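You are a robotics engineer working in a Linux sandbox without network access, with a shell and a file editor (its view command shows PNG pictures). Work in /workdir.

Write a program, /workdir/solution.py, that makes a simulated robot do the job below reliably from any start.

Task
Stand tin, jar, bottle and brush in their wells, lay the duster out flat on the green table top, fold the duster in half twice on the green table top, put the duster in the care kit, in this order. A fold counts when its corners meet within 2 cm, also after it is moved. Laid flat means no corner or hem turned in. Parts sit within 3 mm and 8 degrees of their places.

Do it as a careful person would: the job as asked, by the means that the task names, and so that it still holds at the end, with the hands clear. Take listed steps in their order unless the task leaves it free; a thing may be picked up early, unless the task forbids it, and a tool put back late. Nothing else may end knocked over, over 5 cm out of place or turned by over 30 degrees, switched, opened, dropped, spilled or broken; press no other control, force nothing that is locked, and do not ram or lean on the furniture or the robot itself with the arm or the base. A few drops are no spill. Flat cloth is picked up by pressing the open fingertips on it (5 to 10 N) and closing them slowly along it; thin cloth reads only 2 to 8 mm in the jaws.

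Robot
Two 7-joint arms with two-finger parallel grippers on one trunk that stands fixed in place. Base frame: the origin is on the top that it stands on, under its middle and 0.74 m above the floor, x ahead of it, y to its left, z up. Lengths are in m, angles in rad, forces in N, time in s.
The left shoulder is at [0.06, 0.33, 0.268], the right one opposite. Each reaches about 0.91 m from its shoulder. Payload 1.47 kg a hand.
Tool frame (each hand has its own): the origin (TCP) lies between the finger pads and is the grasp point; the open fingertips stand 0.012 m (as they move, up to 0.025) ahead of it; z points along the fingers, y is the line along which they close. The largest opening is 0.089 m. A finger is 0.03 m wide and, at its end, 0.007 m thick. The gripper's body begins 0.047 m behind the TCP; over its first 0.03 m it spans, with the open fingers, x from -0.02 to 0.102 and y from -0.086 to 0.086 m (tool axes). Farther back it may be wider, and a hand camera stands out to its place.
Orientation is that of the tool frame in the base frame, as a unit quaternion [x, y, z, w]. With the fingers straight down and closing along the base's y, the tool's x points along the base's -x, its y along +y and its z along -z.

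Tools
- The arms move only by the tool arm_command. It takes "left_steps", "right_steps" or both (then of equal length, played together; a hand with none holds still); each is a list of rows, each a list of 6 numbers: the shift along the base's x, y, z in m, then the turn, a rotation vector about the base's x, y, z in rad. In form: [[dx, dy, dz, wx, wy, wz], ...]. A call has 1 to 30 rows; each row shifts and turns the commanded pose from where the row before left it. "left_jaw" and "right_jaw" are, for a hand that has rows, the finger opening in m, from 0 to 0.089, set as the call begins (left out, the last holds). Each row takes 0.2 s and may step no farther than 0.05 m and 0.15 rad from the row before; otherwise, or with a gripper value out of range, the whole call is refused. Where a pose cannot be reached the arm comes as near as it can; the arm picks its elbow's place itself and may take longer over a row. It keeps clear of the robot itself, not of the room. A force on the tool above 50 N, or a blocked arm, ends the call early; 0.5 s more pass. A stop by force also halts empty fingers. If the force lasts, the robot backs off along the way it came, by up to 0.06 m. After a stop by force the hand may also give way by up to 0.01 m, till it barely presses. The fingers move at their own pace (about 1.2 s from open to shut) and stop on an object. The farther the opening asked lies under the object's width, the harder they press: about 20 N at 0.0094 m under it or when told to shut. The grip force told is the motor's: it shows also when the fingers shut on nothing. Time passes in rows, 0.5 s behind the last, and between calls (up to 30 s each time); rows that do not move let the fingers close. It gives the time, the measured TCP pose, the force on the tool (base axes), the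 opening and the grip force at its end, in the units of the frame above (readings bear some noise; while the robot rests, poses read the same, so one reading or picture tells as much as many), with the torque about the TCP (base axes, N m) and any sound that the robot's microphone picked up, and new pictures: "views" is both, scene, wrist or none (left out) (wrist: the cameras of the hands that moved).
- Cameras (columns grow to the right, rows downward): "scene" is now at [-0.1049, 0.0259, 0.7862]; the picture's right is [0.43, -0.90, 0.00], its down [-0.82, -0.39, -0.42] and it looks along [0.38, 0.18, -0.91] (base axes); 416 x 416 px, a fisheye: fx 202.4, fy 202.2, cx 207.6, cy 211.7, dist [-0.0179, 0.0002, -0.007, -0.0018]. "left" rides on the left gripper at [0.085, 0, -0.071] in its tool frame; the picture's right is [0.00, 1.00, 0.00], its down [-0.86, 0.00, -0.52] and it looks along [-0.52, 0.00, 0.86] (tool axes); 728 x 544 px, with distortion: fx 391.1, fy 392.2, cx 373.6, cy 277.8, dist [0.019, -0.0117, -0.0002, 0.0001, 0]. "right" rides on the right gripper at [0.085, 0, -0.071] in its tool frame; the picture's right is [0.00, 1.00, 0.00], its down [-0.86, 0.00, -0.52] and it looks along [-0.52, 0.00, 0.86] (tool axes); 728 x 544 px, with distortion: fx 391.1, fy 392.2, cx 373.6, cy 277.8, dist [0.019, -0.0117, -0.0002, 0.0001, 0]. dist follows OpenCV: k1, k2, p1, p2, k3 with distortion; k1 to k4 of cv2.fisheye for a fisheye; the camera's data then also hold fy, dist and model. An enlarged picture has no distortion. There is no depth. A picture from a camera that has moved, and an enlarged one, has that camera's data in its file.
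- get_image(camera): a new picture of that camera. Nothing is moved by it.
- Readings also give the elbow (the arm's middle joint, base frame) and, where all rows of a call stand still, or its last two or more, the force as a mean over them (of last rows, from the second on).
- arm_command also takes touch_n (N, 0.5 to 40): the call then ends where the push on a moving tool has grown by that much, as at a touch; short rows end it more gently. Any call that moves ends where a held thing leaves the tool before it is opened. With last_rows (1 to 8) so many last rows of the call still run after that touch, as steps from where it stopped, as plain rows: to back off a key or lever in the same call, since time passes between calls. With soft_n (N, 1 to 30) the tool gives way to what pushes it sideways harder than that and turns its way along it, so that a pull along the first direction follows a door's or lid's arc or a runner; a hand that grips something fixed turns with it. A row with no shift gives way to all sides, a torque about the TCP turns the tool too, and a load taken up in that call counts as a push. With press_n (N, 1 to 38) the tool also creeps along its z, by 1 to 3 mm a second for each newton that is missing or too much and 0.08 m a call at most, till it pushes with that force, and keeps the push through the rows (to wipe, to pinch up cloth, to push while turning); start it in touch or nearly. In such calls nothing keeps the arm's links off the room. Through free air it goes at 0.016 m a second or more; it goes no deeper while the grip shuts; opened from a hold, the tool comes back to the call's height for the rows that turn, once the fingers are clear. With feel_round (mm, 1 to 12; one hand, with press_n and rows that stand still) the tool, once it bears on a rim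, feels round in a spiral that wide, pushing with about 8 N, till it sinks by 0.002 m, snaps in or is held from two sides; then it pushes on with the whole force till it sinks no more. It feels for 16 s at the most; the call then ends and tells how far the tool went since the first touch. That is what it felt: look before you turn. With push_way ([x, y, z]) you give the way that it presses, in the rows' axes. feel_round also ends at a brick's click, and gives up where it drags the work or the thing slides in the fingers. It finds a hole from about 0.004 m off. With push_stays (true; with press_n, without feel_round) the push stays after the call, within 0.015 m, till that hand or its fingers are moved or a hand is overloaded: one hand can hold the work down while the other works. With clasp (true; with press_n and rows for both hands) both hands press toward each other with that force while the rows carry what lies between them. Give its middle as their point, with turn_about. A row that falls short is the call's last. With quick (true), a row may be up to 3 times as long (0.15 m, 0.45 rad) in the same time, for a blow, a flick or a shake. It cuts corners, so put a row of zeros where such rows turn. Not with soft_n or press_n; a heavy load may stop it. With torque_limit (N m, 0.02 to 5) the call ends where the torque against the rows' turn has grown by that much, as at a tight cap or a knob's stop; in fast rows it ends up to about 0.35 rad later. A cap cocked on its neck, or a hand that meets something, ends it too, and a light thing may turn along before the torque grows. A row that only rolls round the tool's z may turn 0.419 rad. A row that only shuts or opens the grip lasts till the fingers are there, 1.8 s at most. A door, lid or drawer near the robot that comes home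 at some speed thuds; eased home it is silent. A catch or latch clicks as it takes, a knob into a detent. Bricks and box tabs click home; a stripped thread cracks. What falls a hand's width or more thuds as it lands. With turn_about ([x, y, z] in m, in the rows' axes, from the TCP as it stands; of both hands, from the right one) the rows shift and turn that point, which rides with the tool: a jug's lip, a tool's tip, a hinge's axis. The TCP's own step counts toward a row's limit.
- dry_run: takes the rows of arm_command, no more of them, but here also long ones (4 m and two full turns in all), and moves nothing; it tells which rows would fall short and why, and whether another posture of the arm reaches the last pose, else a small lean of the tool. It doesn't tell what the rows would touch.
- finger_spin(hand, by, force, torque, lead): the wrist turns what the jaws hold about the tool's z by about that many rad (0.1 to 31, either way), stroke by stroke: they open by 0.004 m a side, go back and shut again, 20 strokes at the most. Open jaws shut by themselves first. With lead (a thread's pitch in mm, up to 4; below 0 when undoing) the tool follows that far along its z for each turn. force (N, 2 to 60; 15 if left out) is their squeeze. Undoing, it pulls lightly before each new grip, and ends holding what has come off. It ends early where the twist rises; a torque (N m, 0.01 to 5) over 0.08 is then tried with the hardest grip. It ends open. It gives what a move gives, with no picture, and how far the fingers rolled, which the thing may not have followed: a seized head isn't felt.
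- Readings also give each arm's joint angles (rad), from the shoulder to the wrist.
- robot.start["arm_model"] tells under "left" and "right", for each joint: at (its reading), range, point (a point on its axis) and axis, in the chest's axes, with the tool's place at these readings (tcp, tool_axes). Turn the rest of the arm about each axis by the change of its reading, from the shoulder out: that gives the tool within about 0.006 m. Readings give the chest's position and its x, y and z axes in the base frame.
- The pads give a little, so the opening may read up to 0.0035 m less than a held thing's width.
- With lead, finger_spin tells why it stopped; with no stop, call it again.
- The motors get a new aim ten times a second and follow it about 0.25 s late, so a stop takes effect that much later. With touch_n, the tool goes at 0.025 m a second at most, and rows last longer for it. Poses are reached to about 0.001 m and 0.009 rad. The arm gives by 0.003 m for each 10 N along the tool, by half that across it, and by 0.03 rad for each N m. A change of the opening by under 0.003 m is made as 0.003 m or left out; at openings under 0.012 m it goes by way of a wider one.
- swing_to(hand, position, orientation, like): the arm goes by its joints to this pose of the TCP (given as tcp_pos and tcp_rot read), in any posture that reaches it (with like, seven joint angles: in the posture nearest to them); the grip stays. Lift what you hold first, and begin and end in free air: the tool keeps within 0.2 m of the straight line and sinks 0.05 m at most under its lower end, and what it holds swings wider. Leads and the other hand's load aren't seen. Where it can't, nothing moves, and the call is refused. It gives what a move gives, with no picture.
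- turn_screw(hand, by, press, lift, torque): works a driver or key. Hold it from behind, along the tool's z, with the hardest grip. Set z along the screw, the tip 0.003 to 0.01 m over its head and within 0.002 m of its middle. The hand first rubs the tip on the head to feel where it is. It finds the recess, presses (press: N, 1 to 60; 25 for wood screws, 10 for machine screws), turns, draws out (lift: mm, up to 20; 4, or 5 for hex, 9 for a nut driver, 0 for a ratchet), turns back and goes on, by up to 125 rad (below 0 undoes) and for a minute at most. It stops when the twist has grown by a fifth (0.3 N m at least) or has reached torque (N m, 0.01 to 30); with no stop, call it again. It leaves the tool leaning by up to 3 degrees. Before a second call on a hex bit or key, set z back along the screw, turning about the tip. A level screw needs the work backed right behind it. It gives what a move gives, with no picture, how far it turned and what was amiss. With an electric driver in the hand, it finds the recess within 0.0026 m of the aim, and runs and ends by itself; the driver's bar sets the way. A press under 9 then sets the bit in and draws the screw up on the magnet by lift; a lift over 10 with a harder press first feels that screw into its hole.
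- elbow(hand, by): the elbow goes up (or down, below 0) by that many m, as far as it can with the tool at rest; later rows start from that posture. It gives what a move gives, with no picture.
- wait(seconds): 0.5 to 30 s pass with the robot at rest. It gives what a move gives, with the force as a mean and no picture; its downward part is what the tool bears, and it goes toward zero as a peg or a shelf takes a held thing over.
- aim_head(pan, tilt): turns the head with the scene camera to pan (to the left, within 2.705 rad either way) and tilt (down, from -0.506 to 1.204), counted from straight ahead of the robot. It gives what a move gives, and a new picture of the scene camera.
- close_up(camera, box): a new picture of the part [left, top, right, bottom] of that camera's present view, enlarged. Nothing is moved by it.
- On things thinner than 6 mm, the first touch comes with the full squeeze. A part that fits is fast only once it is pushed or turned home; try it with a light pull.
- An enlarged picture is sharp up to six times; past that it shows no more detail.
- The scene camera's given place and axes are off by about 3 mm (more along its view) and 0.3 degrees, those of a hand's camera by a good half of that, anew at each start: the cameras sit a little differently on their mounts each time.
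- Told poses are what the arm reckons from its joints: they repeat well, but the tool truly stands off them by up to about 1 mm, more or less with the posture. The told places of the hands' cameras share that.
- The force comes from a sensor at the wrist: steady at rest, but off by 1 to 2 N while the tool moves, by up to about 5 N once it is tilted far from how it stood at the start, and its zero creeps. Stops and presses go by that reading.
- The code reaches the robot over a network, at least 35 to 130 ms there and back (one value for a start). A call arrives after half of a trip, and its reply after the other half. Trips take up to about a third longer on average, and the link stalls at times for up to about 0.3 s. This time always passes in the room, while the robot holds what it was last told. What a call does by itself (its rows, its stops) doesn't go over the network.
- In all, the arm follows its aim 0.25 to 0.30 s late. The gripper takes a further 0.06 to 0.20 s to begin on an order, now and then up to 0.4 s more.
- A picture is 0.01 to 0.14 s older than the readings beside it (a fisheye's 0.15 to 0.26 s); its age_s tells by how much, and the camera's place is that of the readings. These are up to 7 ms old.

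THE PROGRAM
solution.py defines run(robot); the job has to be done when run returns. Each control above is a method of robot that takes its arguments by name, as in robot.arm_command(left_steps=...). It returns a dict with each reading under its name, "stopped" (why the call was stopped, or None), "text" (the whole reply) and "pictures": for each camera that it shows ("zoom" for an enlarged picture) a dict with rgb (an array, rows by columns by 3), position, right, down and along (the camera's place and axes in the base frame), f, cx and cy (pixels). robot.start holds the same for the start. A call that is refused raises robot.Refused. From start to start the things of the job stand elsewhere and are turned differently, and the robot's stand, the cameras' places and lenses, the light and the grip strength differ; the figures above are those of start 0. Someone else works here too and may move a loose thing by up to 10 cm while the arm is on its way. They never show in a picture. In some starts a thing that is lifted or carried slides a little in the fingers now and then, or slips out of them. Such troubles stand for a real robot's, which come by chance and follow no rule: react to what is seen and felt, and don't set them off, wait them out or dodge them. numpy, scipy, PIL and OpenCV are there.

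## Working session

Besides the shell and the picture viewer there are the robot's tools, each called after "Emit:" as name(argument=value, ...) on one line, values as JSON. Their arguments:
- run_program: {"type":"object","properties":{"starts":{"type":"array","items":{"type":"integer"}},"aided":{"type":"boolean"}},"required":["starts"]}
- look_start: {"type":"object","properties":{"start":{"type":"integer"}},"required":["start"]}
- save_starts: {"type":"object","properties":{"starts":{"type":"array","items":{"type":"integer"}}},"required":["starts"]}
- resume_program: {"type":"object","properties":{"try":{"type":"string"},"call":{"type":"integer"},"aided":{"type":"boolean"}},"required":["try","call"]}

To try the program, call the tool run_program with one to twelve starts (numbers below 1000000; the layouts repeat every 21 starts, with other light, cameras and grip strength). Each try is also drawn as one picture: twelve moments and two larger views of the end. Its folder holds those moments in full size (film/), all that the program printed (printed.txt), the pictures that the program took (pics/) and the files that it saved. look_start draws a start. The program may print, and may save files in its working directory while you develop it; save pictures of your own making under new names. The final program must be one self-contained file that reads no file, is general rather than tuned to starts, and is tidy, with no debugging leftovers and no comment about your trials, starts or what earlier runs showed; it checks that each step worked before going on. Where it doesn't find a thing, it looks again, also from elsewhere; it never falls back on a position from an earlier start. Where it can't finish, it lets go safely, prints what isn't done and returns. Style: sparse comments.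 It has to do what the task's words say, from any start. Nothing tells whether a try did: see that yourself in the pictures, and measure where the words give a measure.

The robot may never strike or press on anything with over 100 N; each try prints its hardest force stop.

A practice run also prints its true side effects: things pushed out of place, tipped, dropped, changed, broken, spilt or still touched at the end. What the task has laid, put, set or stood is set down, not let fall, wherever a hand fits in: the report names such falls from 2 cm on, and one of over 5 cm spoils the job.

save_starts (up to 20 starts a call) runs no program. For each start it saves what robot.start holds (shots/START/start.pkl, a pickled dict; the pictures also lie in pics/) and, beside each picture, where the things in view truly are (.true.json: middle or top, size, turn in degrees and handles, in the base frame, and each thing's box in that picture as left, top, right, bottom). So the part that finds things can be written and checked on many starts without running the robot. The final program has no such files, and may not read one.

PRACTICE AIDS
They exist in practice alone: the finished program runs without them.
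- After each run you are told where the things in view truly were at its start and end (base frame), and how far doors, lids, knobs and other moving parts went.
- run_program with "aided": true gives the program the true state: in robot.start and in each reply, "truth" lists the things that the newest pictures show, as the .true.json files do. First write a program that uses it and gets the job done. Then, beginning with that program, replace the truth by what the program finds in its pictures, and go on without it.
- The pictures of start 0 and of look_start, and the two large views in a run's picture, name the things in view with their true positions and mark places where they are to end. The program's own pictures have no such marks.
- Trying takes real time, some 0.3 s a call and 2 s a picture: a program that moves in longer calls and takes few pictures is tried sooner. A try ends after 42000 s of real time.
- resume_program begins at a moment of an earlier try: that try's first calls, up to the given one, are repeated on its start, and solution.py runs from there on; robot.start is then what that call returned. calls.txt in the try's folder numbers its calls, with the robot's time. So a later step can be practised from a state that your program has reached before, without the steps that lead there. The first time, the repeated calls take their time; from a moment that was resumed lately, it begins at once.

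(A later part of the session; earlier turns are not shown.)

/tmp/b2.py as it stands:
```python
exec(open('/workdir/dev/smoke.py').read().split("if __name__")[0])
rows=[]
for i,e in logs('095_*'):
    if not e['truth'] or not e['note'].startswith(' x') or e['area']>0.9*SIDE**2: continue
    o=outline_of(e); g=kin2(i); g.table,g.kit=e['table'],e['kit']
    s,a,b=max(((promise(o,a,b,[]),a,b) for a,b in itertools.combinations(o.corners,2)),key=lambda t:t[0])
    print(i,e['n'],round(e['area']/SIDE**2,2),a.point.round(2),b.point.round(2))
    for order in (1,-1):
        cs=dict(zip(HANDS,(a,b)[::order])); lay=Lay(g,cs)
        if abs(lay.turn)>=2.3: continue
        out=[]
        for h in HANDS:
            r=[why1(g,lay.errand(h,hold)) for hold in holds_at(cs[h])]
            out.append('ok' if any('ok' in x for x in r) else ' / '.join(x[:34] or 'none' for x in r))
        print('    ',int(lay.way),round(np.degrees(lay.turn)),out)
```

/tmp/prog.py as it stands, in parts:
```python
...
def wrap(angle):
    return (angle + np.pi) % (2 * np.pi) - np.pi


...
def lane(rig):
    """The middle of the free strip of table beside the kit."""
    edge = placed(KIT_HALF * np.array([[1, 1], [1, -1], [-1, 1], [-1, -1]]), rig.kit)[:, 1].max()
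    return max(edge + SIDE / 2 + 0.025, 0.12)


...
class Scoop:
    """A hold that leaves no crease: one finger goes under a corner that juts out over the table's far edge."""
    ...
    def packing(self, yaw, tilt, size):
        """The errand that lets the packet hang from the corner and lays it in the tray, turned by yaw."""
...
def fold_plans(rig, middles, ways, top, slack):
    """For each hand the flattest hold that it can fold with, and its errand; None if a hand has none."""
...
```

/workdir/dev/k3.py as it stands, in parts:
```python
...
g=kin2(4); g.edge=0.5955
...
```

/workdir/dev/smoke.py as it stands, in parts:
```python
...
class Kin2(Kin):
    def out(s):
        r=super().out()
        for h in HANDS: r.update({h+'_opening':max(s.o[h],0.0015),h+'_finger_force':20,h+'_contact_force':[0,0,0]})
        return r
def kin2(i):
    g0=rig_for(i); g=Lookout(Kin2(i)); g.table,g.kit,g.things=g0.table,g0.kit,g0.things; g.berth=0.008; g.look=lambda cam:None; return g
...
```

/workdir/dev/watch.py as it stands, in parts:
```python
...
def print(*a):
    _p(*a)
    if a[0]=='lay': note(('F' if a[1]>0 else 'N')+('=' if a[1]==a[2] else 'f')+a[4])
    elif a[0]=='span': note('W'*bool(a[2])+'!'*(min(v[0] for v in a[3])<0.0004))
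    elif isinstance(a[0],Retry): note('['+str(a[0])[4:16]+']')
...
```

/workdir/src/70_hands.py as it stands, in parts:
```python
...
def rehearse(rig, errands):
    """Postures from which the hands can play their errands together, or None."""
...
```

```bash
cd /workdir && cat src/85_fold.py src/90_run.py; cat dev/stats.py dev/watch.py dev/smoke.py dev/harness.py
```

```text
# ---------------------------------------------------------------- folding and packing

OVERHANG, SCOOP_JAW = 0.028, 0.078
# Ways of the lower fingertip, as (distance outward, height) and for the scoop also the opening.
SCOOP = ((0.042, 0.04, SCOOP_JAW), (0.042, -0.04, SCOOP_JAW), (0.005, -0.04, SCOOP_JAW), (0, -0.004, SCOOP_JAW),
         (0, -0.001, 0.045), (0, 0.002, 0.006))
LEAVE = ((0, 0), (0, 0), (0.008, 0.003), (0.016, 0.007), (0.024, 0.013), (0.031, 0.022), (0.033, 0.04), (0.033, 0.08))
# Leans of a folding hand at the start, on top and at the end; the flatter the hand, the less the cloth is strained.
LEANS = ((0.8, 1.1, 0.75), (0.8, 0.9, 0.75), (0.7, 0.8, 0.65), (0.65, 0.65, 0.6), (0.55, 0.55, 0.5), (0.55, 0.55, 0.4))


def flanks(outline, yaw, lengths=None):
    """The middle, direction and length of the outline's left and right side, seen along a heading."""
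    frame = outline.frame()
    first = (frame @ heading(yaw - np.pi / 4)).argmax()
    far_right, far_left, near_left, near_right = np.roll(frame, -first, 0)
    nears, ways = np.array([near_left, near_right]), np.array([far_left - near_left, far_right - near_right])
    lengths = np.linalg.norm(ways, axis=1) if lengths is None else lengths
    return nears + unit(ways) * lengths[:, None] / 2, unit(ways), lengths


def bring_to_edge(rig, outline, yaw, length, y, back):
    """Slide the side that faces yaw a little over the table's far edge; gives the outline and its flanks."""
    middles, ways, lengths = flanks(outline, yaw)
    for _ in range(5):
        ends = middles + ways * length / 2
        yaw = wrap(angle_of(ends[0] - ends[1]) - np.pi / 2)
        if abs(yaw) < 0.08 and (np.abs(ends[:, 0] - rig.edge - OVERHANG) < 0.0055).all() and abs(ends[:, 1].mean() - y) < 0.008:
            return outline, middles, ways
        start, goal = np.r_[ends.mean(0), yaw], np.array([rig.edge + OVERHANG, y, -0.035 * yaw])
        if not slide(rig, placed([-back, 0], start), yaw, placed([-back, 0], goal), goal[2]):
            raise Retry("no hand can slide the duster")
        rig.cloth, area = placed([-length / 2, 0], goal)[None], outline.area
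        outline = overlook(rig, 0.25 + length / 2)
        middles, ways, _ = flanks(outline, 0.0, lengths)
        if abs(outline.area / area - 1) > 0.16:
            raise Retry("the duster got rumpled")
    raise Retry("the duster does not stay at the table's edge")


def scooping(hand, point, tilt, yaw, opening=0.0, roll=0.0, pitch=0.0):
    """Fingers that lean in from the hand's own side, with the tip of the lower one at a point."""
    sign = SIGN[hand]
    R = turned(yaw * UP) @ turned([0, pitch, 0]) @ turned([-sign * tilt, 0, 0]) @ down(np.pi * (sign > 0) - sign * roll)
    return point - tip_length(opening) * R[:, 2] + opening / 2 * np.sign(R[2, 1]) * R[:, 1], R


def leaving(p, R):
    """Poses that draw parting fingers out from under the cloth."""
    p, out = p + 0.01 * np.sign(R[2, 1]) * R[:, 1], unit(at(-R[:, 2], 0.0))
    return [(p + distance * out + z * UP, R) for distance, z in LEAVE]


def slip_out(rig, hands):
    rig.glide({hand: leaving(*rig.aims[hand]) for hand in hands}, {hand: 0.022 for hand in hands})


class Scoop:
    """A hold that leaves no crease: one finger goes under a corner that juts out over the table's far edge."""

    def __init__(self, rig, hand, middle, way, tilt, bite=0.027):
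        self.rig, self.hand, self.way, self.tilt, self.bite = rig, hand, way, tilt, bite
        self.out, self.yaw = SIGN[hand] * perp(way), -0.08 * SIGN[hand]
        self.pivot = middle - bite * self.out
        self.reach = (rig.edge + 0.022 - self.pivot[0]) / way[0]
        self.point = self.pivot + self.reach * way
        self.poses = [scooping(hand, at(self.point + [0, SIGN[hand] * distance], z), tilt, self.yaw, opening)
                      for distance, z, opening in SCOOP]

    def errand(self, poses):
        poses = [self.poses[0], self.poses[-1]] + poses + leaving(*poses[-1])[-3:]
        return Errand(self.rig, self.hand, poses, SCOOP_JAW, True)

    def folding(self, tilts, pitch, top, slack):
        """The errand that turns the corner over, onto the other end of its side."""
        poses = []
        for t in np.linspace(0, 1, 13)[1:]:
            rise = np.sin(np.pi * t)
            point = at(self.pivot + self.reach * np.cos(np.pi * t) * self.way - slack * rise * self.out,
                       0.006 + (top - 0.006) * t + 0.095 * rise)
            tilt, yaw = np.interp(t, [0, 0.4, 0.6, 1], np.array(tilts)[[0, 1, 1, 2]]), self.yaw + 2 * t * (angle_of(self.way) - self.yaw)
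            poses.append(scooping(self.hand, point, tilt, yaw, roll=np.pi * t, pitch=pitch * t))
        return self.errand(poses)

    def packing(self, yaw, tilt, size):
        """The errand that lets the packet hang from the corner and lays it in the tray, turned by yaw."""
        def pose(point, z, turn, tilt):
            return scooping(self.hand, at(point, z), tilt, self.yaw + turn)

        turn, bite = wrap(yaw - angle_of(self.way)), self.bite
        place = np.r_[placed(TRAY, self.rig.kit) + 0.005 * perp(heading(yaw)), yaw]
        end, tail = placed([[self.reach, bite - size / 2], [-size / 2, size / 2]], place)
        length, over = norm(end - tail), self.pivot - (size / 2 - bite) * self.out
        poses = [pose(self.point + t * (over - self.point), z, 0, self.tilt) for t, z in ((0.1, 0.06), (1, 0.16), (1, length + 0.05))]
        poses += [pose(over + t * (tail - over), length + 0.05, t * turn, self.tilt + t * (tilt - self.tilt)) for t in (0.33, 0.67, 1)]
        poses += [pose(tail + np.sin(a) * (end - tail), TRAY_FLOOR + 0.012 * np.sin(a) + length * np.cos(a), turn, tilt)
                  for a in np.linspace(0.1, np.pi / 2, 7)]
        return self.errand(poses)

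    def take(self):
        rig, hand = self.rig, self.hand
        stops = [{hand: pose} for pose in self.poses]
        if play(rig, *stops[1:3], step=0.02, touch_n=10)["stopped"]:
            rig.edges.append(rig.edge + 0.004)
            rig.move(hand, *self.poses[0])
            return False
        play(rig, stops[3], step=0.012)
        for stop, (_, _, jaw) in zip(stops[4:], SCOOP[4:]):
            play(rig, stop, step=0.008, jaws={hand: jaw})
        rig.set_jaws({hand: 0.0})
        return holding(rig, hand)


def carry(rig, outline, plans):
    """Take the corners, play the errands and let go. False if the hands cannot get there."""
    errands = [errand for _, errand in plans]
    if not get_ready(rig, errands):
        return False
    check_unmoved(rig, [errands[0].hand], outline)
    if not all(scoop.take() for scoop, _ in plans[::-1]):
        slip_out(rig, [errand.hand for errand in errands if rig.opening(errand.hand) < 0.02] or HANDS[1:])
        raise Retry("the duster's corner is not between the fingers")
    convey(rig, *stops_of(errands)[3:-3], step=0.02)
    slip_out(rig, [errand.hand for errand in errands])
    return True


def fold_plans(rig, middles, ways, top, slack):
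    """For each hand the flattest hold that it can fold with, and its errand; None if a hand has none."""
    plans = []
    for hand, middle, way in zip(HANDS, middles, ways):
        scoops = ((Scoop(rig, hand, middle, way, tilts[0]), tilts, pitch) for tilts in LEANS for pitch in (0.0, 0.2, 0.35))
        options = ((scoop, scoop.folding(tilts, pitch, top, slack)) for scoop, tilts, pitch in scoops)
        plans.append(next((plan for plan in options if plan[1].postures), None))
        if plans[-1] is None:
            return None
    return plans


def fold(rig, outline, side, first):
    """Fold the far end onto the near one. For the second fold the strip is turned first, its open side to the right."""
    width, yaw, back, top, slack = (side, 0.0, 0.06, 0.013, 0.012) if first else (side / 2, -np.pi / 2, 0.1, 0.022, 0.004)
    middles = np.array([[rig.edge + OVERHANG - side / 2, sign * width / 2] for sign in (1, -1)])
    lanes = lane(rig) + (np.array([0.0, 0.008, -0.008, 0.016, 0.03]) if first else np.array([-0.02, 0.0, -0.04]))
    y = next((y for y in lanes if all(fold_plans(rig, middles + [0, y + miss], np.eye(2)[[0, 0]], top, slack)
                                     for miss in (-0.006, 0.006))), lanes[0])
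    outline, middles, ways = bring_to_edge(rig, outline, yaw, side, y, back)
    plans = fold_plans(rig, middles, ways, top, slack)
    if not plans or not carry(rig, outline, plans):
        raise Retry("the hands cannot get at the duster's corners")
    rig.cloth = (middles - ways * side / 4).mean(0)[None]


def pack(rig, outline, side):
    """Take the folded duster by its four corners at once, so that they stay together."""
    outline, middles, ways = bring_to_edge(rig, outline, -np.pi / 2, side / 2, lane(rig) - 0.02, side / 4)
    scoop = Scoop(rig, "right", middles[1], ways[1], 0.75, 0.03)
    yaws = sorted(rig.kit[2] + np.arange(4) * np.pi / 2, key=lambda yaw: abs(wrap(yaw + 1.0)))
    if not any(carry(rig, outline, [(scoop, scoop.packing(yaw, tilt, side / 2))]) for tilt in (0.6, 0.45, 0.3) for yaw in yaws):
        raise Retry("the hand cannot take the duster to the kit")
    rig.cloth = placed(TRAY, rig.kit)[None]


def is_folded(outline, size, play):
    """Whether the outline is a full rectangle of this size; layers that miss each other make it larger."""
    excess = outline.size() - size
    return -0.014 < excess.min() and excess.max() < play and outline.area > 0.88 * np.prod(size)


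def put_away(rig):
    """Lay the duster flat, fold it twice and pack it; after a poor fold, begin again."""
    for attempt in range(12):
        try:
            outline = flatten(rig, anew=attempt > 0)
            side, play = np.median(outline.widths()) + 0.002, 0.014 + 0.0005 * attempt
            for first, size in ((True, [side / 2, side]), (False, [side / 2, side / 2])):
                fold(rig, outline, side, first)
                outline = measure(rig, 0.25 + size[1] / 2)
                if not is_folded(outline, size, play):
                    raise Retry("the duster's corners do not meet")
            pack(rig, outline, side)
            outline = measure(rig, 0.32)
            if is_folded(outline, size, play + 0.002) and box(TRAY_HALF + 0.002, TRAY)(local(outline.rim, rig.kit)).all():
                return
            print("the duster does not lie folded in the tray")
        except Retry as trouble:
            print(trouble)
            release(rig)
    raise GiveUp("the duster does not lie folded in the kit")


def run(robot):
    rig = Lookout(robot)
    rig.find_table()
    for item in ITEMS:
        stand(rig, item)
    rig.berth = 0.008
    put_away(rig)
import sys; sys.path.insert(0,'/workdir/dev')
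import harness,traceback,time; harness.load(globals()); exec(open('/workdir/dev/watch.py').read())
LIMIT=4200
def run(robot):
    robot,g=start(robot); g.find_table(); t0=time.time(); say=lambda *a:(print(*a),_bp(*a)); import builtins; _bp=lambda *a:None
    def stage(label):
        LOG[-1]['stage']=label; save()
    f0=is_folded
    def folded(o,size,play):
        label='strip' if size[1]>0.2 else 'tray' if box(TRAY_HALF,TRAY)(local(o.centre,g.kit)) else 'packet'
        C=corners(robot); d=cdist(C,C); err=min(max(d[0,1],d[2,3]),max(d[0,3],d[1,2])) if label=='strip' else d.max()
        print('CHECK',label,'n=',robot.n,meet(robot),'excess',((o.size()-size)*1000).round(),'fill',round(o.area/np.prod(size),2),f0(o,size,play))
        LOG[-1].update(stage=label,size=size,err=err); note(f'{label} {err*1000:.0f}')
        return err<0.03 and label!='tray'
    globals()['is_folded']=folded
    l0=flatten
    def flat(rig,anew=False):
        if time.time()-t0>LIMIT: raise GiveUp('time')
        o=l0(rig,anew); stage('flat'); print('FLAT n=',robot.n,(sides_of(corners(robot))*1000).round(),round(time.time()-t0)); return o
    globals()['flatten']=flat
    o0=overlook
    def look(rig,*a):
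        if time.time()-t0>LIMIT+900: raise GiveUp('time')
        return o0(rig,*a)
    globals()['overlook']=look
    h0=hang_and_lay
    def hang(rig,errands,outline,way,force,reach):
        reach=reach*(rig.chance.random()<0.5); ok=h0(rig,errands,outline,way,force,reach)
        if ok: print('SLING',way.round(2),reach,robot.n); LOG[-1].update(way=way,reach=reach); save()
        return ok
    globals()['hang_and_lay']=hang
    try:
        try:
            for item in ITEMS: stand(g,item)
        except GiveUp as e: print('GIVEUP',e)
        print('items done n=',robot.n); robot.tag='cloth'; g.berth=0.008
        g.park('right'); g.calibrate('left',np.array([min(g.kit[0],0.4),max(g.kit[1]+0.06,-0.1)]))
        put_away(g)
    except GiveUp as e: print('GIVEUP',e)
    except Exception: print('CRASH',traceback.format_exc()[-600:].replace('\n',' '))
# wraps the cloth steps to log what they saw and chose
import pickle, os
harness.quiet(globals())
LOG=[]
def _truth(rig):
    try: return rig.robot.thing('duster')
    except Exception: return None
def _wrap():
    G=globals(); o0=G['overlook']
    def overlook(rig,*a,**k):
        o=o0(rig,*a,**k); t=_truth(rig); cam=[c for c in rig.state['pictures']][0]
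        LOG.append(dict(kit=rig.kit,table=rig.table,mask=np.packbits(o.mask),grid=(o.grid[0,0],o.mask.shape),pic=f'rec/{rig.robot.n:03d}_{cam}.png',n=rig.robot.n,rim=o.rim,area=o.area,corners=[(c.point,c.inward,c.quality) for c in o.corners],truth=t,marks=[],note=''))
        print(f'look n={rig.robot.n} area {o.area/SIDE**2:.3f} sides',(sides_of(o.quad())*1000).round().astype(int),t and t['lies_open'],((o.shortfalls()*1000).round(),(o.widths().min(1)*1000).round(),(o.widths().max(1)*1000).round()) if o.area>0.9*SIDE**2 else ''); save(); return o
    G['overlook']=overlook
    p0=G['pinch']
    def pinch(rig,slides,force,*a,**k):
        if LOG: LOG[-1]['marks']+=[(h,tips(rig,h)[:2]) for h in slides]
        r=p0(rig,slides,force,*a,**k); print('pinched n=',rig.robot.n,[rig.opening(h) for h in slides]); note(' '.join(f'{h[0]}{rig.opening(h)*1000:.1f}'+'w'*(rig.state[h+'_finger_force']<12) for h in slides)); return r
    G['pinch']=pinch
    d0=G['spread']
    def spread(rig,*a):
        ok=d0(rig,*a)
        if not ok: note('x')
        return ok
    G['spread']=spread
    t0=G['tighten']
    def tighten(rig,*a):
        s=t0(rig,*a); note(f's{s*1000:.0f}'); return s
    G['tighten']=tighten
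_p=print
def print(*a):
    _p(*a)
    if a[0]=='lay': note(('F' if a[1]>0 else 'N')+('=' if a[1]==a[2] else 'f')+a[4])
    elif a[0]=='span': note('W'*bool(a[2])+'!'*(min(v[0] for v in a[3])<0.0004))
    elif isinstance(a[0],Retry): note('['+str(a[0])[4:16]+']')
def note(s):
    if LOG: LOG[-1]['note']+=' '+s; save()
def save(): pickle.dump(LOG,open('log.pkl','wb'))
_wrap()
def start(robot):
    robot=harness.Spy(robot); g=Lookout(robot); return robot,g
def resumed(robot):
    """A rig for a resumed try, with the items in their wells."""
    import json
    robot,g=start(robot); robot.tag='cloth'; i=int(os.getcwd().split('start')[-1])%21
    f=pickle.load(open(f'/workdir/shots/{i}/start.pkl','rb')); st=g.state; g.state=f; g.find_table(); g.state=st
    T=json.load(open(f'/workdir/shots/{i}/pics/000_scene.true.json')); T=T if isinstance(T,list) else T.get('things',T)
    k=[t for t in T if t['name']=='care kit' and 'centre' in t][0]; g.kit=np.r_[k['centre'][:2],np.radians(k['yaw'])]
    for it in ITEMS: g.filled.add(it.name); g.note(it,upright(placed(it.well,g.kit),g.kit[2],WELL_FLOOR))
    return robot,g
def snap(g,*cams):
    keep=g.state.get('pictures')
    for c in cams: g.call('get_image',camera=c)
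    g.state['pictures']=keep
def zoom(g,pt,half=45):
    v=g.look('scene'); u=v.project(np.array(pt)); g.call('close_up',camera='scene',box=[int(u[0]-half),int(u[1]-half),int(u[0]+half),int(u[1]+half)])
def corners(robot): return np.array(robot.thing('duster')['own_corners'])
def true_pair(o,robot,which):
    C=corners(robot)[:,:2]; k=np.argsort(C[:,0]); k=k[:2] if which=='near' else k[2:] if which=='far' else which
    return [min(o.corners,key=lambda c:norm(c.point-C[i])) for i in k]
def meet(robot):
    C=corners(robot); d=cdist(C,C)*1000
    pairs=min(([d[0,1],d[2,3]],[d[0,3],d[1,2]]),key=max)
    return f'pairs {np.round(pairs).astype(int).tolist()} all {d.max():.0f} top {robot.thing("duster")["top_z"]}'
def check(g,label,h=0.36):
    o=measure(g,h); r=cv2.minAreaRect(o.rim.astype(np.float32))[1]; m=meet(g.robot)
    print(label,'n=',g.robot.n,m,'box',np.round(np.array(r)*1000)); note(m[6:].split(' top')[0].replace(' ','')); return o
def stage(g,label,hands):
    snap(g,'scene'); p=np.mean([tips(g,h) for h in hands],0)
    print(label,np.round(p*1000).astype(int).tolist(),str(np.round((corners(g.robot)-at(p,0))*1000).astype(int).tolist()).replace(' ',''),(sides_of(corners(g.robot))*1000).round(),[round(float(g.aims[h][1][2,0]),2) for h in hands])
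def stepwise():
    def hang_and_lay(rig,errands,outline,way,force,reach):
        if not errands or not get_ready(rig,errands): return False
        stage(rig,'over',HANDS); take_up(rig,errands,force,tries=2); stage(rig,'pinch',HANDS); S=stops_of(errands)
        play(rig,*S[3:-5],step=0.02); stage(rig,'hang',HANDS)
        play(rig,*S[-5:-1],step=0.02)
        rig.cloth=np.mean([tips(rig,h)[:2] for h in HANDS],0)[None]-0.055*way; tip_over(rig,way,reach); return True
    globals()['hang_and_lay']=hang_and_lay
def rel(g,label,pic=False,half=40):
    p=np.mean([tips(g,h) for h in HANDS],0)
    if pic: zoom(g,p*[1,1,0.5]+[-0.02,0,0],half)
    else: snap(g,'scene')
    print(label,np.round(p*1000).astype(int).tolist(),str(np.round((corners(g.robot)-at(p,0))*1000).astype(int).tolist()).replace(' ',''))
def both(g,d,step=0.02,**k):
    play(g,{h:(g.aims[h][0]+d,g.aims[h][1]) for h in HANDS},step=step,**k)
def wzoom(g,hand,pt,half=0.03):
    v=g.look(hand); u=v.project(np.array(pt)); h=half*v.focal[0]/norm(pt-v.eye)
    g.call('close_up',camera=hand,box=[int(max(0,u[0]-h)),int(max(0,u[1]-h)),int(min(727,u[0]+h)),int(min(543,u[1]+h))])
def cs(g,label):
    snap(g,'scene'); C=corners(g.robot); print(label,str(np.round(C*1000).astype(int).tolist()).replace(' ',''),(sides_of(C)*1000).round())
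def pair_stops(g,way,path):
    """rigid pair from where it is: (centre xy, z, roll)"""
    mid=np.mean([tips(g,h) for h in HANDS],0); base=g.__dict__.setdefault('base',None) or {h:(g.aims[h][0]-mid,g.aims[h][1]) for h in HANDS}; g.base=base
    S=[]
    for xy,z,roll in path:
        T=turned(at(roll*perp(way),0.0)); S.append({h:(at(np.array(xy),z)+T@base[h][0],T@base[h][1]) for h in HANDS})
    return S
def withdraw(g,jaw=0.02):
    g.glide({h:[(g.aims[h][0]-d*g.aims[h][1][:,2]+z*UP,g.aims[h][1]) for d,z in ((0,0),(0,0),(0.01,0),(0.02,0),(0.035,0),(0.06,0.01),(0.08,0.03))] for h in HANDS},{h:jaw for h in HANDS})
def wipe_in(g,y,roll=0.55,top=0.17):
    X=g.table[1]; way=np.array([-1.,0]); g.base=None
    S=pair_stops(g,way,[((X+0.015,y),top,roll),((X+0.01,y),0.06,roll),((X-0.05,y),0.03,roll),((X-0.17,y),0.016,roll),((X-0.19,y),0.012,roll)])
    play(g,*S[:2],step=0.02); rel(g,'beyond'); play(g,*S[2:],step=0.02); rel(g,'landed'); withdraw(g); g.cloth=np.array([[X-0.13,y]])
def mm(v): return str(np.round(np.array(v)*1000).astype(int).tolist()).replace(' ','')
def rep(g,label,way=None):
    C=corners(g.robot); D3=cdist(C,C)*1000; D2=cdist(C[:,:2],C[:,:2])*1000
    if D2.max()>150:
        pr=min(([(0,1),(2,3)],[(0,3),(1,2)]),key=lambda p:max(D2[a] for a in p)); s=' '.join(f'{a}{b}:{D2[a,b]:.0f}/{D3[a,b]:.0f}{mm(C[a]-C[b])}' for a,b in pr)
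    else: s=f'{D2.max():.0f}/{D3.max():.0f} {mm(C-C.mean(0)*[1,1,0])}'
    print(label,s,'top',g.robot.thing('duster')['top_z']); note(label+' '+s.split(' [')[0][:30]); return C
def seen(g,label,h=0.33):
    o=measure(g,h); rep(g,label+mm(o.size())); return o
import sys; sys.path.insert(0,'/workdir/dev')
import harness,pickle,glob,time,os,collections,numpy as np
src=open('/workdir/dev/fake.py').read().replace('from fit1 import *','')
harness.load(globals()); exec(src)
def outline_of(e):
    if 'mask' in e:
        o,shape=e['grid']; G=np.stack(np.meshgrid(*[np.arange(n)*CELL for n in shape],indexing='ij'),-1)+o
        return Outline(G,np.unpackbits(e['mask'])[:shape[0]*shape[1]].reshape(shape).astype(bool))
    G=plan_grid(e['rim'].mean(0),0.3,CELL); m=np.zeros(G.shape[:2],np.uint8)
    cv2.fillPoly(m,[((e['rim']-G[0,0])/CELL).round().astype(np.int32)[:,::-1]],1); return Outline(G,m>0)
def square(c,yaw,half=SIDE/2+0.002):
    G=plan_grid(c,0.25,CELL); return Outline(G,box(half)(local(G,np.r_[c,yaw])))
class Kin2(Kin):
    def out(s):
        r=super().out()
        for h in HANDS: r.update({h+'_opening':max(s.o[h],0.0015),h+'_finger_force':20,h+'_contact_force':[0,0,0]})
        return r
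def kin2(i):
    g0=rig_for(i); g=Lookout(Kin2(i)); g.table,g.kit,g.things=g0.table,g0.kit,g0.things; g.berth=0.008; g.look=lambda cam:None; return g
def logs(pat): return [(int(d.split('start')[-1])%21,e) for d in sorted(glob.glob('/workdir/runs/'+pat)) if glob.glob(d+'/log.pkl') for e in pickle.load(open(d+'/log.pkl','rb'))]
def terms(g,hand,q,opening,partner):
    arm=g.arms[hand]; upper,lower,tool=arm.spheres(q,opening); moving=np.vstack([upper[5:],lower,tool]); things=list(g.things.values())
    T=dict(wall=g.table[3]-0.005-(moving[:,1]+moving[:,3]).max(),trunk=gap(moving,TRUNK)-0.015,utrunk=gap(upper[5:],TRUNK)-0.032,partner=gap(moving,partner)-0.01,
      tool_arm=gap(tool,partner[:ARM_BEADS])-0.035,arm_tool=gap(moving[:-len(tool)],partner[ARM_BEADS:])-0.035,self=gap(np.vstack([lower[3:],tool]),upper[:9])-0.01,
      slack=(arm.slack(q)-0.04)/10,far=g.table[1]+0.18-(tool[:,0]+tool[:,3]).max(),things=gap(tool,np.vstack(things))-0.004 if things else 1,
      ground=(tool[:,2]-tool[:,3]*0.9-g.ground(tool)).min()+0.002,low=(lower[:,2]-lower[:,3]-g.ground(lower)).min()-0.025)
    k=min(T,key=T.get); return k,round(float(T[k]),3)
def why(g,stops,q=None,opening=0.01,start=None):
    q=dict(q or {h:g.joints(h) for h in HANDS}); paths=together(start or {h:g.aims[h] for h in stops[0]},*stops); worst=(1,)
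    for n,poses in enumerate(zip(*paths.values())):
        for h,pose in zip(paths,poses):
            q[h]=g.arms[h].advance(q[h],*pose)
            if q[h] is None: return ('unreachable',h,n,pose[0].round(3),worst)
        for h in paths:
            k,v=terms(g,h,q[h],opening,g.body(other(h),q[other(h)],opening)); worst=min(worst,(v,k,h,n,tuple(paths[h][n][0].round(3).tolist()),q[h].round(1).tolist() if k=='slack' else ''))
    return worst
def hem(o,n): return sorted(o.corners,key=lambda c:-c.point@np.array(n))[:2]
def why1(g,e):
    out=[]; arm=g.arms[e.hand]
    for q in g.postures(e.hand,*e.poses[0],e.jaw,NOBODY):
        sw=arm.swivel(q); res='ok'
        for k in range(1,len(e.poses)):
            for pose in line(e.poses[k-1],e.poses[k]):
                q=arm.advance(q,*pose)
                if q is None: res=f'unreach@{k}'; break
                n,v=terms(g,e.hand,q,e.jaw if k<3 else 0.01,NOBODY)
                if v<0: res=f'{n}@{k}'+(str(np.argmin(np.minimum(q-arm.limits[:,0],arm.limits[:,1]-q))) if n=='slack' else ''); break
                if e.hand=='left' and not(abs(q[1])>0.25 and q[3]<2.84+0.4*np.clip(abs(q[1])-0.3,0,0.3)): res=f'q@{k}{q[[0,1,3]].round(1)}'; break
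            if res!='ok': break
        out.append(f'{sw:.1f}:{res}')
    return ' '.join(out[:3])
def rect(c,yaw,half):
    G=plan_grid(c,0.25,CELL); return Outline(G,box(half)(local(G,np.r_[c,yaw])))
if __name__=='__main__':
    L=iter([e for i,e in logs('049_start4')][:8]+[logs('058_start4')[1][1]])
    def overlook(rig,*a):
        o=outline_of(next(L)); print('look',round(o.area/SIDE**2,2),(o.shortfalls()*1000).round()); return o
    t=time.time()
    try: flatten(kin2(4))
    except StopIteration: print('end')
    print(time.time()-t)
"""Loads the program from src/ and wraps the robot to log and record."""
import glob, pickle, time, sys, os
import numpy as np, cv2
np.set_printoptions(precision=4, suppress=True, linewidth=170)
def source():
    return ''.join(open(f).read() for f in sorted(glob.glob('/workdir/src/*.py')))
def load(ns):
    src=source()
    path=os.path.abspath('prog.py') if '/runs/' in os.getcwd() else '/tmp/prog.py'
    open(path,'w').write(src)
    exec(compile(src,path,'exec'),ns)
class Spy:
    def __init__(s,robot,loud=False):
        s.loud=loud; s.robot=robot; s.Refused=robot.Refused; s.start=dict(robot.start); s.n=0; s.t0=time.time(); s.tag=''; s.truth=s.start.get('truth'); s.last=s.start; s.k=0
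        if 'arm_model' not in s.start:
            s.start['arm_model']=pickle.load(open('/workdir/shots/0/start.pkl','rb'))['arm_model']
        os.makedirs('rec',exist_ok=True)
    def __getattr__(s,name):
        def f(**kw):
            try: r=getattr(s.robot,name)(**kw)
            except s.Refused as e:
                open('trace.txt','a').write(f'   REFUSED {name} {str(e)[:300]}\n'); raise
            s.n+=1; s.last={**s.last,**r}
            if r.get('truth'): s.truth=r['truth']
            extra=[l for l in r['text'].split('\n') if not l.startswith(('clock','left_','right_','chest','head','hardest','stops so','left joints','right joints'))]
            hs=[h for h in('left','right') if h+'_steps' in kw or kw.get('hand')==h]
            opts={k:(round(v,4) if isinstance(v,float) else v) for k,v in kw.items() if k not in('left_steps','right_steps','like','position','orientation','hand','box')}
            msg=f"[{s.n} t={r.get('clock')} {time.time()-s.t0:.0f}s] {name} {opts}"
            for h in hs:
                if h+'_tcp_pos' in r: msg+=f" {h[0].upper()} n={len(kw.get(h+'_steps',[]))} p={r[h+'_tcp_pos']} F={r[h+'_contact_force']} o={r[h+'_opening']}/{r[h+'_finger_force']}"
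            if extra and name not in('get_image','close_up'): msg+='\n      > '+' | '.join(extra).replace("the force on the tool changed by as much as was asked; the commanded pose now lies on the row's line, as far along as the tool got","touch")[:400]
            for c,p in r.get('pictures',{}).items():
                s.k+=1; fn=f'rec/{s.n:03d}_{c}'
                cv2.imwrite(fn+'.png',p['rgb'][...,::-1])
                pickle.dump(({k:v for k,v in p.items() if k!='rgb'},{k:v for k,v in s.last.items() if k not in('pictures','text','arm_model')},s.tag),open(fn+'.pkl','wb'))
                for t in r.get('truth',[]):
                    if t['name']=='duster' and s.tag.startswith('cloth'): msg+=f"\n      cloth {t['own_corners']} open {t['lies_open']} top {t['top_z']} "+str({k:v for k,v in t.items() if k not in('own_corners','lies_open','top_z','name','corners','centre','box')})
            (print(msg,flush=True) if s.loud else 0); open('trace.txt','a').write(msg+'\n'+''.join(f"      q{h[0]} {r.get(h+'_joint angles')}\n" for h in hs))
            return r
        return f
    def thing(s,name):
        return next(t for t in s.truth if name in t['name'])
def rec(fn):
    p,st,tag=pickle.load(open(fn[:-4]+'.pkl','rb')); p['rgb']=np.ascontiguousarray(cv2.imread(fn[:-4]+'.png')[...,::-1]); return p,st,tag
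def quiet(ns):
    def p(*a): open('trace.txt','a').write('## '+' '.join(str(x) for x in a)+'\n')
    ns['print']=p
```

```bash
cd /workdir && cat dev/fake.py && cat dev/k3.py dev/b2.py && cat > dev/k4.py <<'EOF'
exec(open('/workdir/dev/smoke.py').read().split("if __name__")[0])
import sys
side=0.2875
for i in map(int,sys.argv[1:]):
    t=time.time(); g=kin2(i); g.edges=[0.545 if i in (1,8,17,19) else 0.595]; out=[]
    for first in (True,False):
        width, top, slack = (side, 0.013, 0.012) if first else (side/2, 0.022, 0.004)
        middles = np.array([[g.edge + OVERHANG - side / 2, sign * width / 2] for sign in (1, -1)])
        lanes = lane(g) + (np.array([0.0, 0.008, -0.008, 0.016, 0.03]) if first else np.array([-0.02, 0.0, -0.04]))
        y = next((y for y in lanes if all(fold_plans(g, middles + [0, y + miss], np.eye(2)[[0, 0]], top, slack) for miss in (-0.006, 0.006))), None)
        if y is None: out.append('NONE'); continue
        P=fold_plans(g, middles + [0, y], np.eye(2)[[0, 0]], top, slack)
        ok=rehearse(g,[e for _,e in P]) is not None
        out.append(f'y{y-lane(g):+.3f} tilts {[s.tilt for s,_ in P]} both {ok}')
    y=lane(g)-0.02; sc=Scoop(g,'right',np.array([g.edge+OVERHANG-side/4,y-side/4]),np.array([1.,0]),0.75,0.03)
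    yaws = sorted(g.kit[2] + np.arange(4) * np.pi / 2, key=lambda yaw: abs(wrap(yaw + 1.0)))
    out.append('pack '+' '.join(f'{tilt}:'+''.join('+' if sc.packing(yaw,tilt,side/2).postures else '-' for yaw in yaws) for tilt in (0.6,0.45,0.3)))
    print(i,round(lane(g),3),g.kit.round(2),' | '.join(out),round(time.time()-t),flush=True)
EOF
(python dev/k4.py 0 1 2 3 4 5 6 7 8 9 10 > /tmp/a.txt 2>&1 &) ; python dev/k4.py 11 12 13 14 15 16 17 18 19 20 > /tmp/b.txt 2>&1; sleep 20; cat /tmp/a.txt /tmp/b.txt
```

```text
import sys; sys.path.insert(0,'/workdir/dev')
from fit1 import *
import json
class Fake:
    Refused=ValueError
    def __init__(s,i=0): s.start=pickle.load(open(f'/workdir/shots/{i}/start.pkl','rb'))
def things(i):
    T=json.load(open(f'/workdir/shots/{i}/pics/000_scene.true.json')); return T if isinstance(T,list) else T.get('things',T)
def rig_for(i,cls=None):
    g=(cls or Lookout)(Fake(i)); g.find_table()
    k=[t for t in things(i) if t['name']=='care kit' and 'centre' in t][0]
    g.kit=np.r_[k['centre'][:2],np.radians(k['yaw'])]
    for it in ITEMS: g.filled.add(it.name); g.note(it,upright(placed(it.well,g.kit),g.kit[2],WELL_FLOOR))
    return g
class Kin(Fake):
    """Plays the moves on the kinematic model."""
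    def __init__(s,i):
        super().__init__(i); c=np.array(s.start['chest position']); s.A={h:Arm(s.start['arm_model'][h],c) for h in HANDS}
        s.q={h:np.array(s.start[h+'_joint angles']) for h in HANDS}; s.o={h:0.089 for h in HANDS}; s.log=[]; s.start.update(s.out())
    def out(s):
        r=dict(text='',stopped=None,clock=1.0)
        for h in HANDS:
            p,R=s.A[h].fk(s.q[h])[:2]; r.update({h+'_tcp_pos':p,h+'_tcp_rot':Rotation.from_matrix(R).as_quat(),h+'_joint angles':s.q[h],h+'_opening':s.o[h]})
        return r
    def arm_command(s,**k):
        for h in HANDS:
            p,R=s.A[h].fk(s.q[h])[:2]; s.o[h]=k.get(h+'_jaw',s.o[h])
            for r in k.get(h+'_steps',[]):
                p=p+r[:3]; R=turned(r[3:])@R; q=s.A[h].converge(s.q[h],p,R); s.q[h]=s.q[h] if q is None else q
        s.log.append('m'); return s.out()
    def swing_to(s,hand,like,**k): s.q[hand]=np.array(like); s.log.append('S'); return s.out()
    def elbow(s,hand,by):
        a=s.A[hand]; q=s.q[hand]; p,R,P,_=a.fk(q); w=a.swivel(q)
        c=[a.converge(q,p,R,w+d,20) for d in np.linspace(-0.4,0.4,17) if (w+d)*w>=0]
        s.q[hand]=min((v for v in c if v is not None),key=lambda v:abs(a.fk(v)[2][3,2]-P[3,2]-by)); s.log.append('e'); return s.out()
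def kin_for(i):
    g0=rig_for(i); g=Lookout(Kin(i)); g.table,g.kit,g.things=g0.table,g0.kit,g0.things; g.berth=0.008; g.look=lambda cam:None; return g
exec(open('/workdir/dev/smoke.py').read().split("if __name__")[0])
exec(open('/workdir/dev/n1.py').read())
g=kin2(4); g.edge=0.5955
E=fold_errands(g,np.array([g.edge+0.031-0.1445,0.11,0.02]),[0.147,0.289]); S=stops_of(E)
for e in E: e.poses=e.poses[:2]+e.poses[6:]
q={e.hand:e.postures[0] for e in E}; T=stops_of(E)
print(why(g,T[1:3],q,0.089,T[0]),why(g,T[1:],q,0.01,T[0]))
print([why1(g,e) for e in E],bool(rehearse(g,E)),get_ready(g,E))
for h in HANDS[::-1]:
    print(why(g,[{h:s[h]} for s in S[2:5]],opening=0.078))
    play(g,*[{h:s[h]} for s in S[2:5]]); play(g,{h:S[5][h]},jaws={h:0.045}); play(g,{h:S[6][h]},jaws={h:0.006}); g.set_jaws({h:0.0})
play(g,*S[7:]); print([g.joints(h).round(2) for h in HANDS],len(S))
import sys; sys.path.insert(0,'/workdir/dev')
import harness,traceback,time; harness.load(globals()); exec(open('/workdir/dev/watch.py').read())
exec(open('/workdir/dev/n1.py').read())
def st(g,label,*cams):
    snap(g,*(cams or ('scene',))); print(label,'n',g.robot.n,mm(corners(g.robot)),'tips',mm([tips(g,h) for h in HANDS]),mm([g.opening(h)*10 for h in HANDS]))
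def do_fold(g,p,size,top,order,first=0,**k):
    F=plan_fold(g,p,size,top,first,**k); print('plan',mm(p),[(f.t,round(f.back,4)) for f in F.values()]); assert get_ready(g,[f.errand for f in F.values()])
    for h in order:
        S=[{h:s} for s in F[h].scoop]
        play(g,*S[1:3],step=0.02,touch_n=10); st(g,'under',h); play(g,S[3],step=0.012)
        play(g,S[4],step=0.008,jaws={h:0.045}); play(g,S[5],step=0.008,jaws={h:0.006}); g.set_jaws({h:0.0}); st(g,'shut',h)
    S=[{h:F[h].arc[k] for h in HANDS} for k in range(12)]
    for k in (0,6): play(g,*S[k:k+6],step=0.02); st(g,f'fold{k}','right')
    g.glide({h:F[h].leave for h in HANDS},{h:0.02 for h in HANDS}); st(g,'off','right')
    g.cloth=np.array([[p[0]-0.07,p[1]]])
def box_pose(o,yaw):
    (x,y),size,angle=cv2.minAreaRect(o.rim.astype(np.float32)); return np.array([x,y,yaw+wrap(4*(np.radians(angle)-yaw))/4])
def near_pose(o,L):
    p=box_pose(o,0.0); d=local(o.rim,p)[:,0].min(); return np.r_[placed([d+L/2,0],p),p[2]]
def run(robot):
    robot,g=resumed(robot); g.berth=0.008; g.cloth=np.array([[0.45,0.12]])
    try:
        overlook(g); o=overlook(g); g.edge=find_edge(g,g.view(g.state,list(g.state['pictures'])[0])); side=np.median(o.widths())
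        goal=np.array([g.edge+0.025-side/2,lane(g),0.0]); L=o.size().mean(); print(side,L)
        slide(g,box_pose(o,0),goal,[0.085,0]); o=overlook(g); p=near_pose(o,L)
        do_fold(g,p,[side,side],0.012,HANDS[::-1],4,slack=0.012); o=seen(g,'F1',0.39); L=o.size()[1]
        goal=np.array([g.edge+0.025-side/2,lane(g)-0.01,0.0])
        slide(g,box_pose(o,-np.pi/2),goal,[0.04,0]); o=seen(g,'slid',0.39); p=near_pose(o,L)
        do_fold(g,p,[o.size()[0],side],0.022,HANDS[::-1]); seen(g,'F2')
    except Exception: print('CRASH',traceback.format_exc()[-900:])
0 0.12 [ 0.48 -0.27  1.57] y+0.000 tilts [0.7, 0.8] both True | y-0.020 tilts [0.8, 0.8] both True | pack 0.6:-+-+ 0.45:-+-+ 0.3:-+-+ 9
1 0.132 [ 0.4  -0.2   1.62] y+0.000 tilts [0.8, 0.65] both True | y-0.020 tilts [0.8, 0.8] both True | pack 0.6:-+-+ 0.45:-+-+ 0.3:-+-+ 18
2 0.12 [ 0.45 -0.21  1.55] y+0.000 tilts [0.7, 0.65] both True | y-0.020 tilts [0.8, 0.8] both True | pack 0.6:-+-+ 0.45:-+-+ 0.3:-+++ 19
3 0.12 [ 0.48 -0.28  1.55] y+0.000 tilts [0.7, 0.8] both True | y-0.020 tilts [0.8, 0.8] both True | pack 0.6:-+-+ 0.45:-+-+ 0.3:-+++ 9
4 0.12 [ 0.46 -0.24  1.55] y+0.000 tilts [0.7, 0.8] both True | y-0.020 tilts [0.8, 0.8] both True | pack 0.6:-+-+ 0.45:-+-+ 0.3:-+++ 9
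5 0.18 [ 0.45 -0.15  1.68] y+0.000 tilts [0.65, 0.7] both True | y-0.020 tilts [0.8, 0.8] both True | pack 0.6:-+-+ 0.45:-+-+ 0.3:-+-+ 15
6 0.12 [ 0.46 -0.22  1.55] y+0.000 tilts [0.7, 0.7] both True | y-0.020 tilts [0.8, 0.8] both True | pack 0.6:-+-+ 0.45:-+-+ 0.3:-+++ 16
7 0.121 [ 0.46 -0.22 -1.73] y+0.000 tilts [0.7, 0.8] both True | y-0.020 tilts [0.8, 0.8] both True | pack 0.6:-++- 0.45:+++- 0.3:+++- 9
8 0.18 [ 0.4  -0.14  1.61] y+0.000 tilts [0.65, 0.65] both True | y-0.020 tilts [0.8, 0.8] both True | pack 0.6:-+-+ 0.45:-+-+ 0.3:-+-+ 20
9 0.12 [ 0.46 -0.22  1.48] y+0.000 tilts [0.7, 0.8] both True | y-0.020 tilts [0.8, 0.8] both True | pack 0.6:-+-+ 0.45:-+-+ 0.3:-+++ 9
10 0.12 [ 0.44 -0.26 -1.71] y+0.000 tilts [0.7, 0.8] both True | y-0.020 tilts [0.8, 0.8] both True | pack 0.6:--+- 0.45:-++- 0.3:+++- 10
11 0.12 [ 0.45 -0.26  1.54] y+0.000 tilts [0.7, 0.8] both True | y-0.020 tilts [0.8, 0.8] both True | pack 0.6:-+-+ 0.45:-+-+ 0.3:-+++ 9
12 0.157 [ 0.47 -0.17  1.64] y+0.000 tilts [0.55, 0.65] both True | y-0.020 tilts [0.8, 0.8] both True | pack 0.6:-+-+ 0.45:-+-+ 0.3:-+-+ 16
13 0.12 [ 0.46 -0.26  1.62] y+0.000 tilts [0.7, 0.8] both True | y-0.020 tilts [0.8, 0.8] both True | pack 0.6:-+-+ 0.45:-+-+ 0.3:-+-+ 9
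14 0.12 [ 0.44 -0.21  1.59] y+0.000 tilts [0.7, 0.65] both True | y-0.020 tilts [0.8, 0.8] both True | pack 0.6:-+-+ 0.45:-+-+ 0.3:-+-+ 18
15 0.12 [ 0.46 -0.21  1.64] y+0.000 tilts [0.8, 0.65] both True | y-0.020 tilts [0.8, 0.8] both True | pack 0.6:-+-+ 0.45:-+-+ 0.3:-+-+ 15
16 0.14 [ 0.45 -0.19  1.47] y+0.000 tilts [0.55, 0.8] both True | y-0.020 tilts [0.8, 0.8] both True | pack 0.6:-+-+ 0.45:-+-+ 0.3:-+++ 11
17 0.12 [ 0.42 -0.2   1.61] y+0.000 tilts [0.8, 0.65] both True | y-0.020 tilts [0.8, 0.8] both True | pack 0.6:-+-+ 0.45:-+-+ 0.3:-+-+ 19
18 0.134 [ 0.47 -0.19  1.62] y+0.000 tilts [0.65, 0.65] both True | y-0.020 tilts [0.8, 0.8] both True | pack 0.6:-+-+ 0.45:-+-+ 0.3:-+-+ 18
19 0.217 [ 0.36 -0.11  1.55] y+0.000 tilts [0.55, 0.55] both True | y-0.020 tilts [0.8, 0.8] both True | pack 0.6:-+-+ 0.45:-+++ 0.3:-+++ 20
20 0.12 [ 0.44 -0.25  1.57] y+0.000 tilts [0.7, 0.8] both True | y-0.020 tilts [0.8, 0.8] both True | pack 0.6:-+-+ 0.45:-+-+ 0.3:-+-+ 9
```

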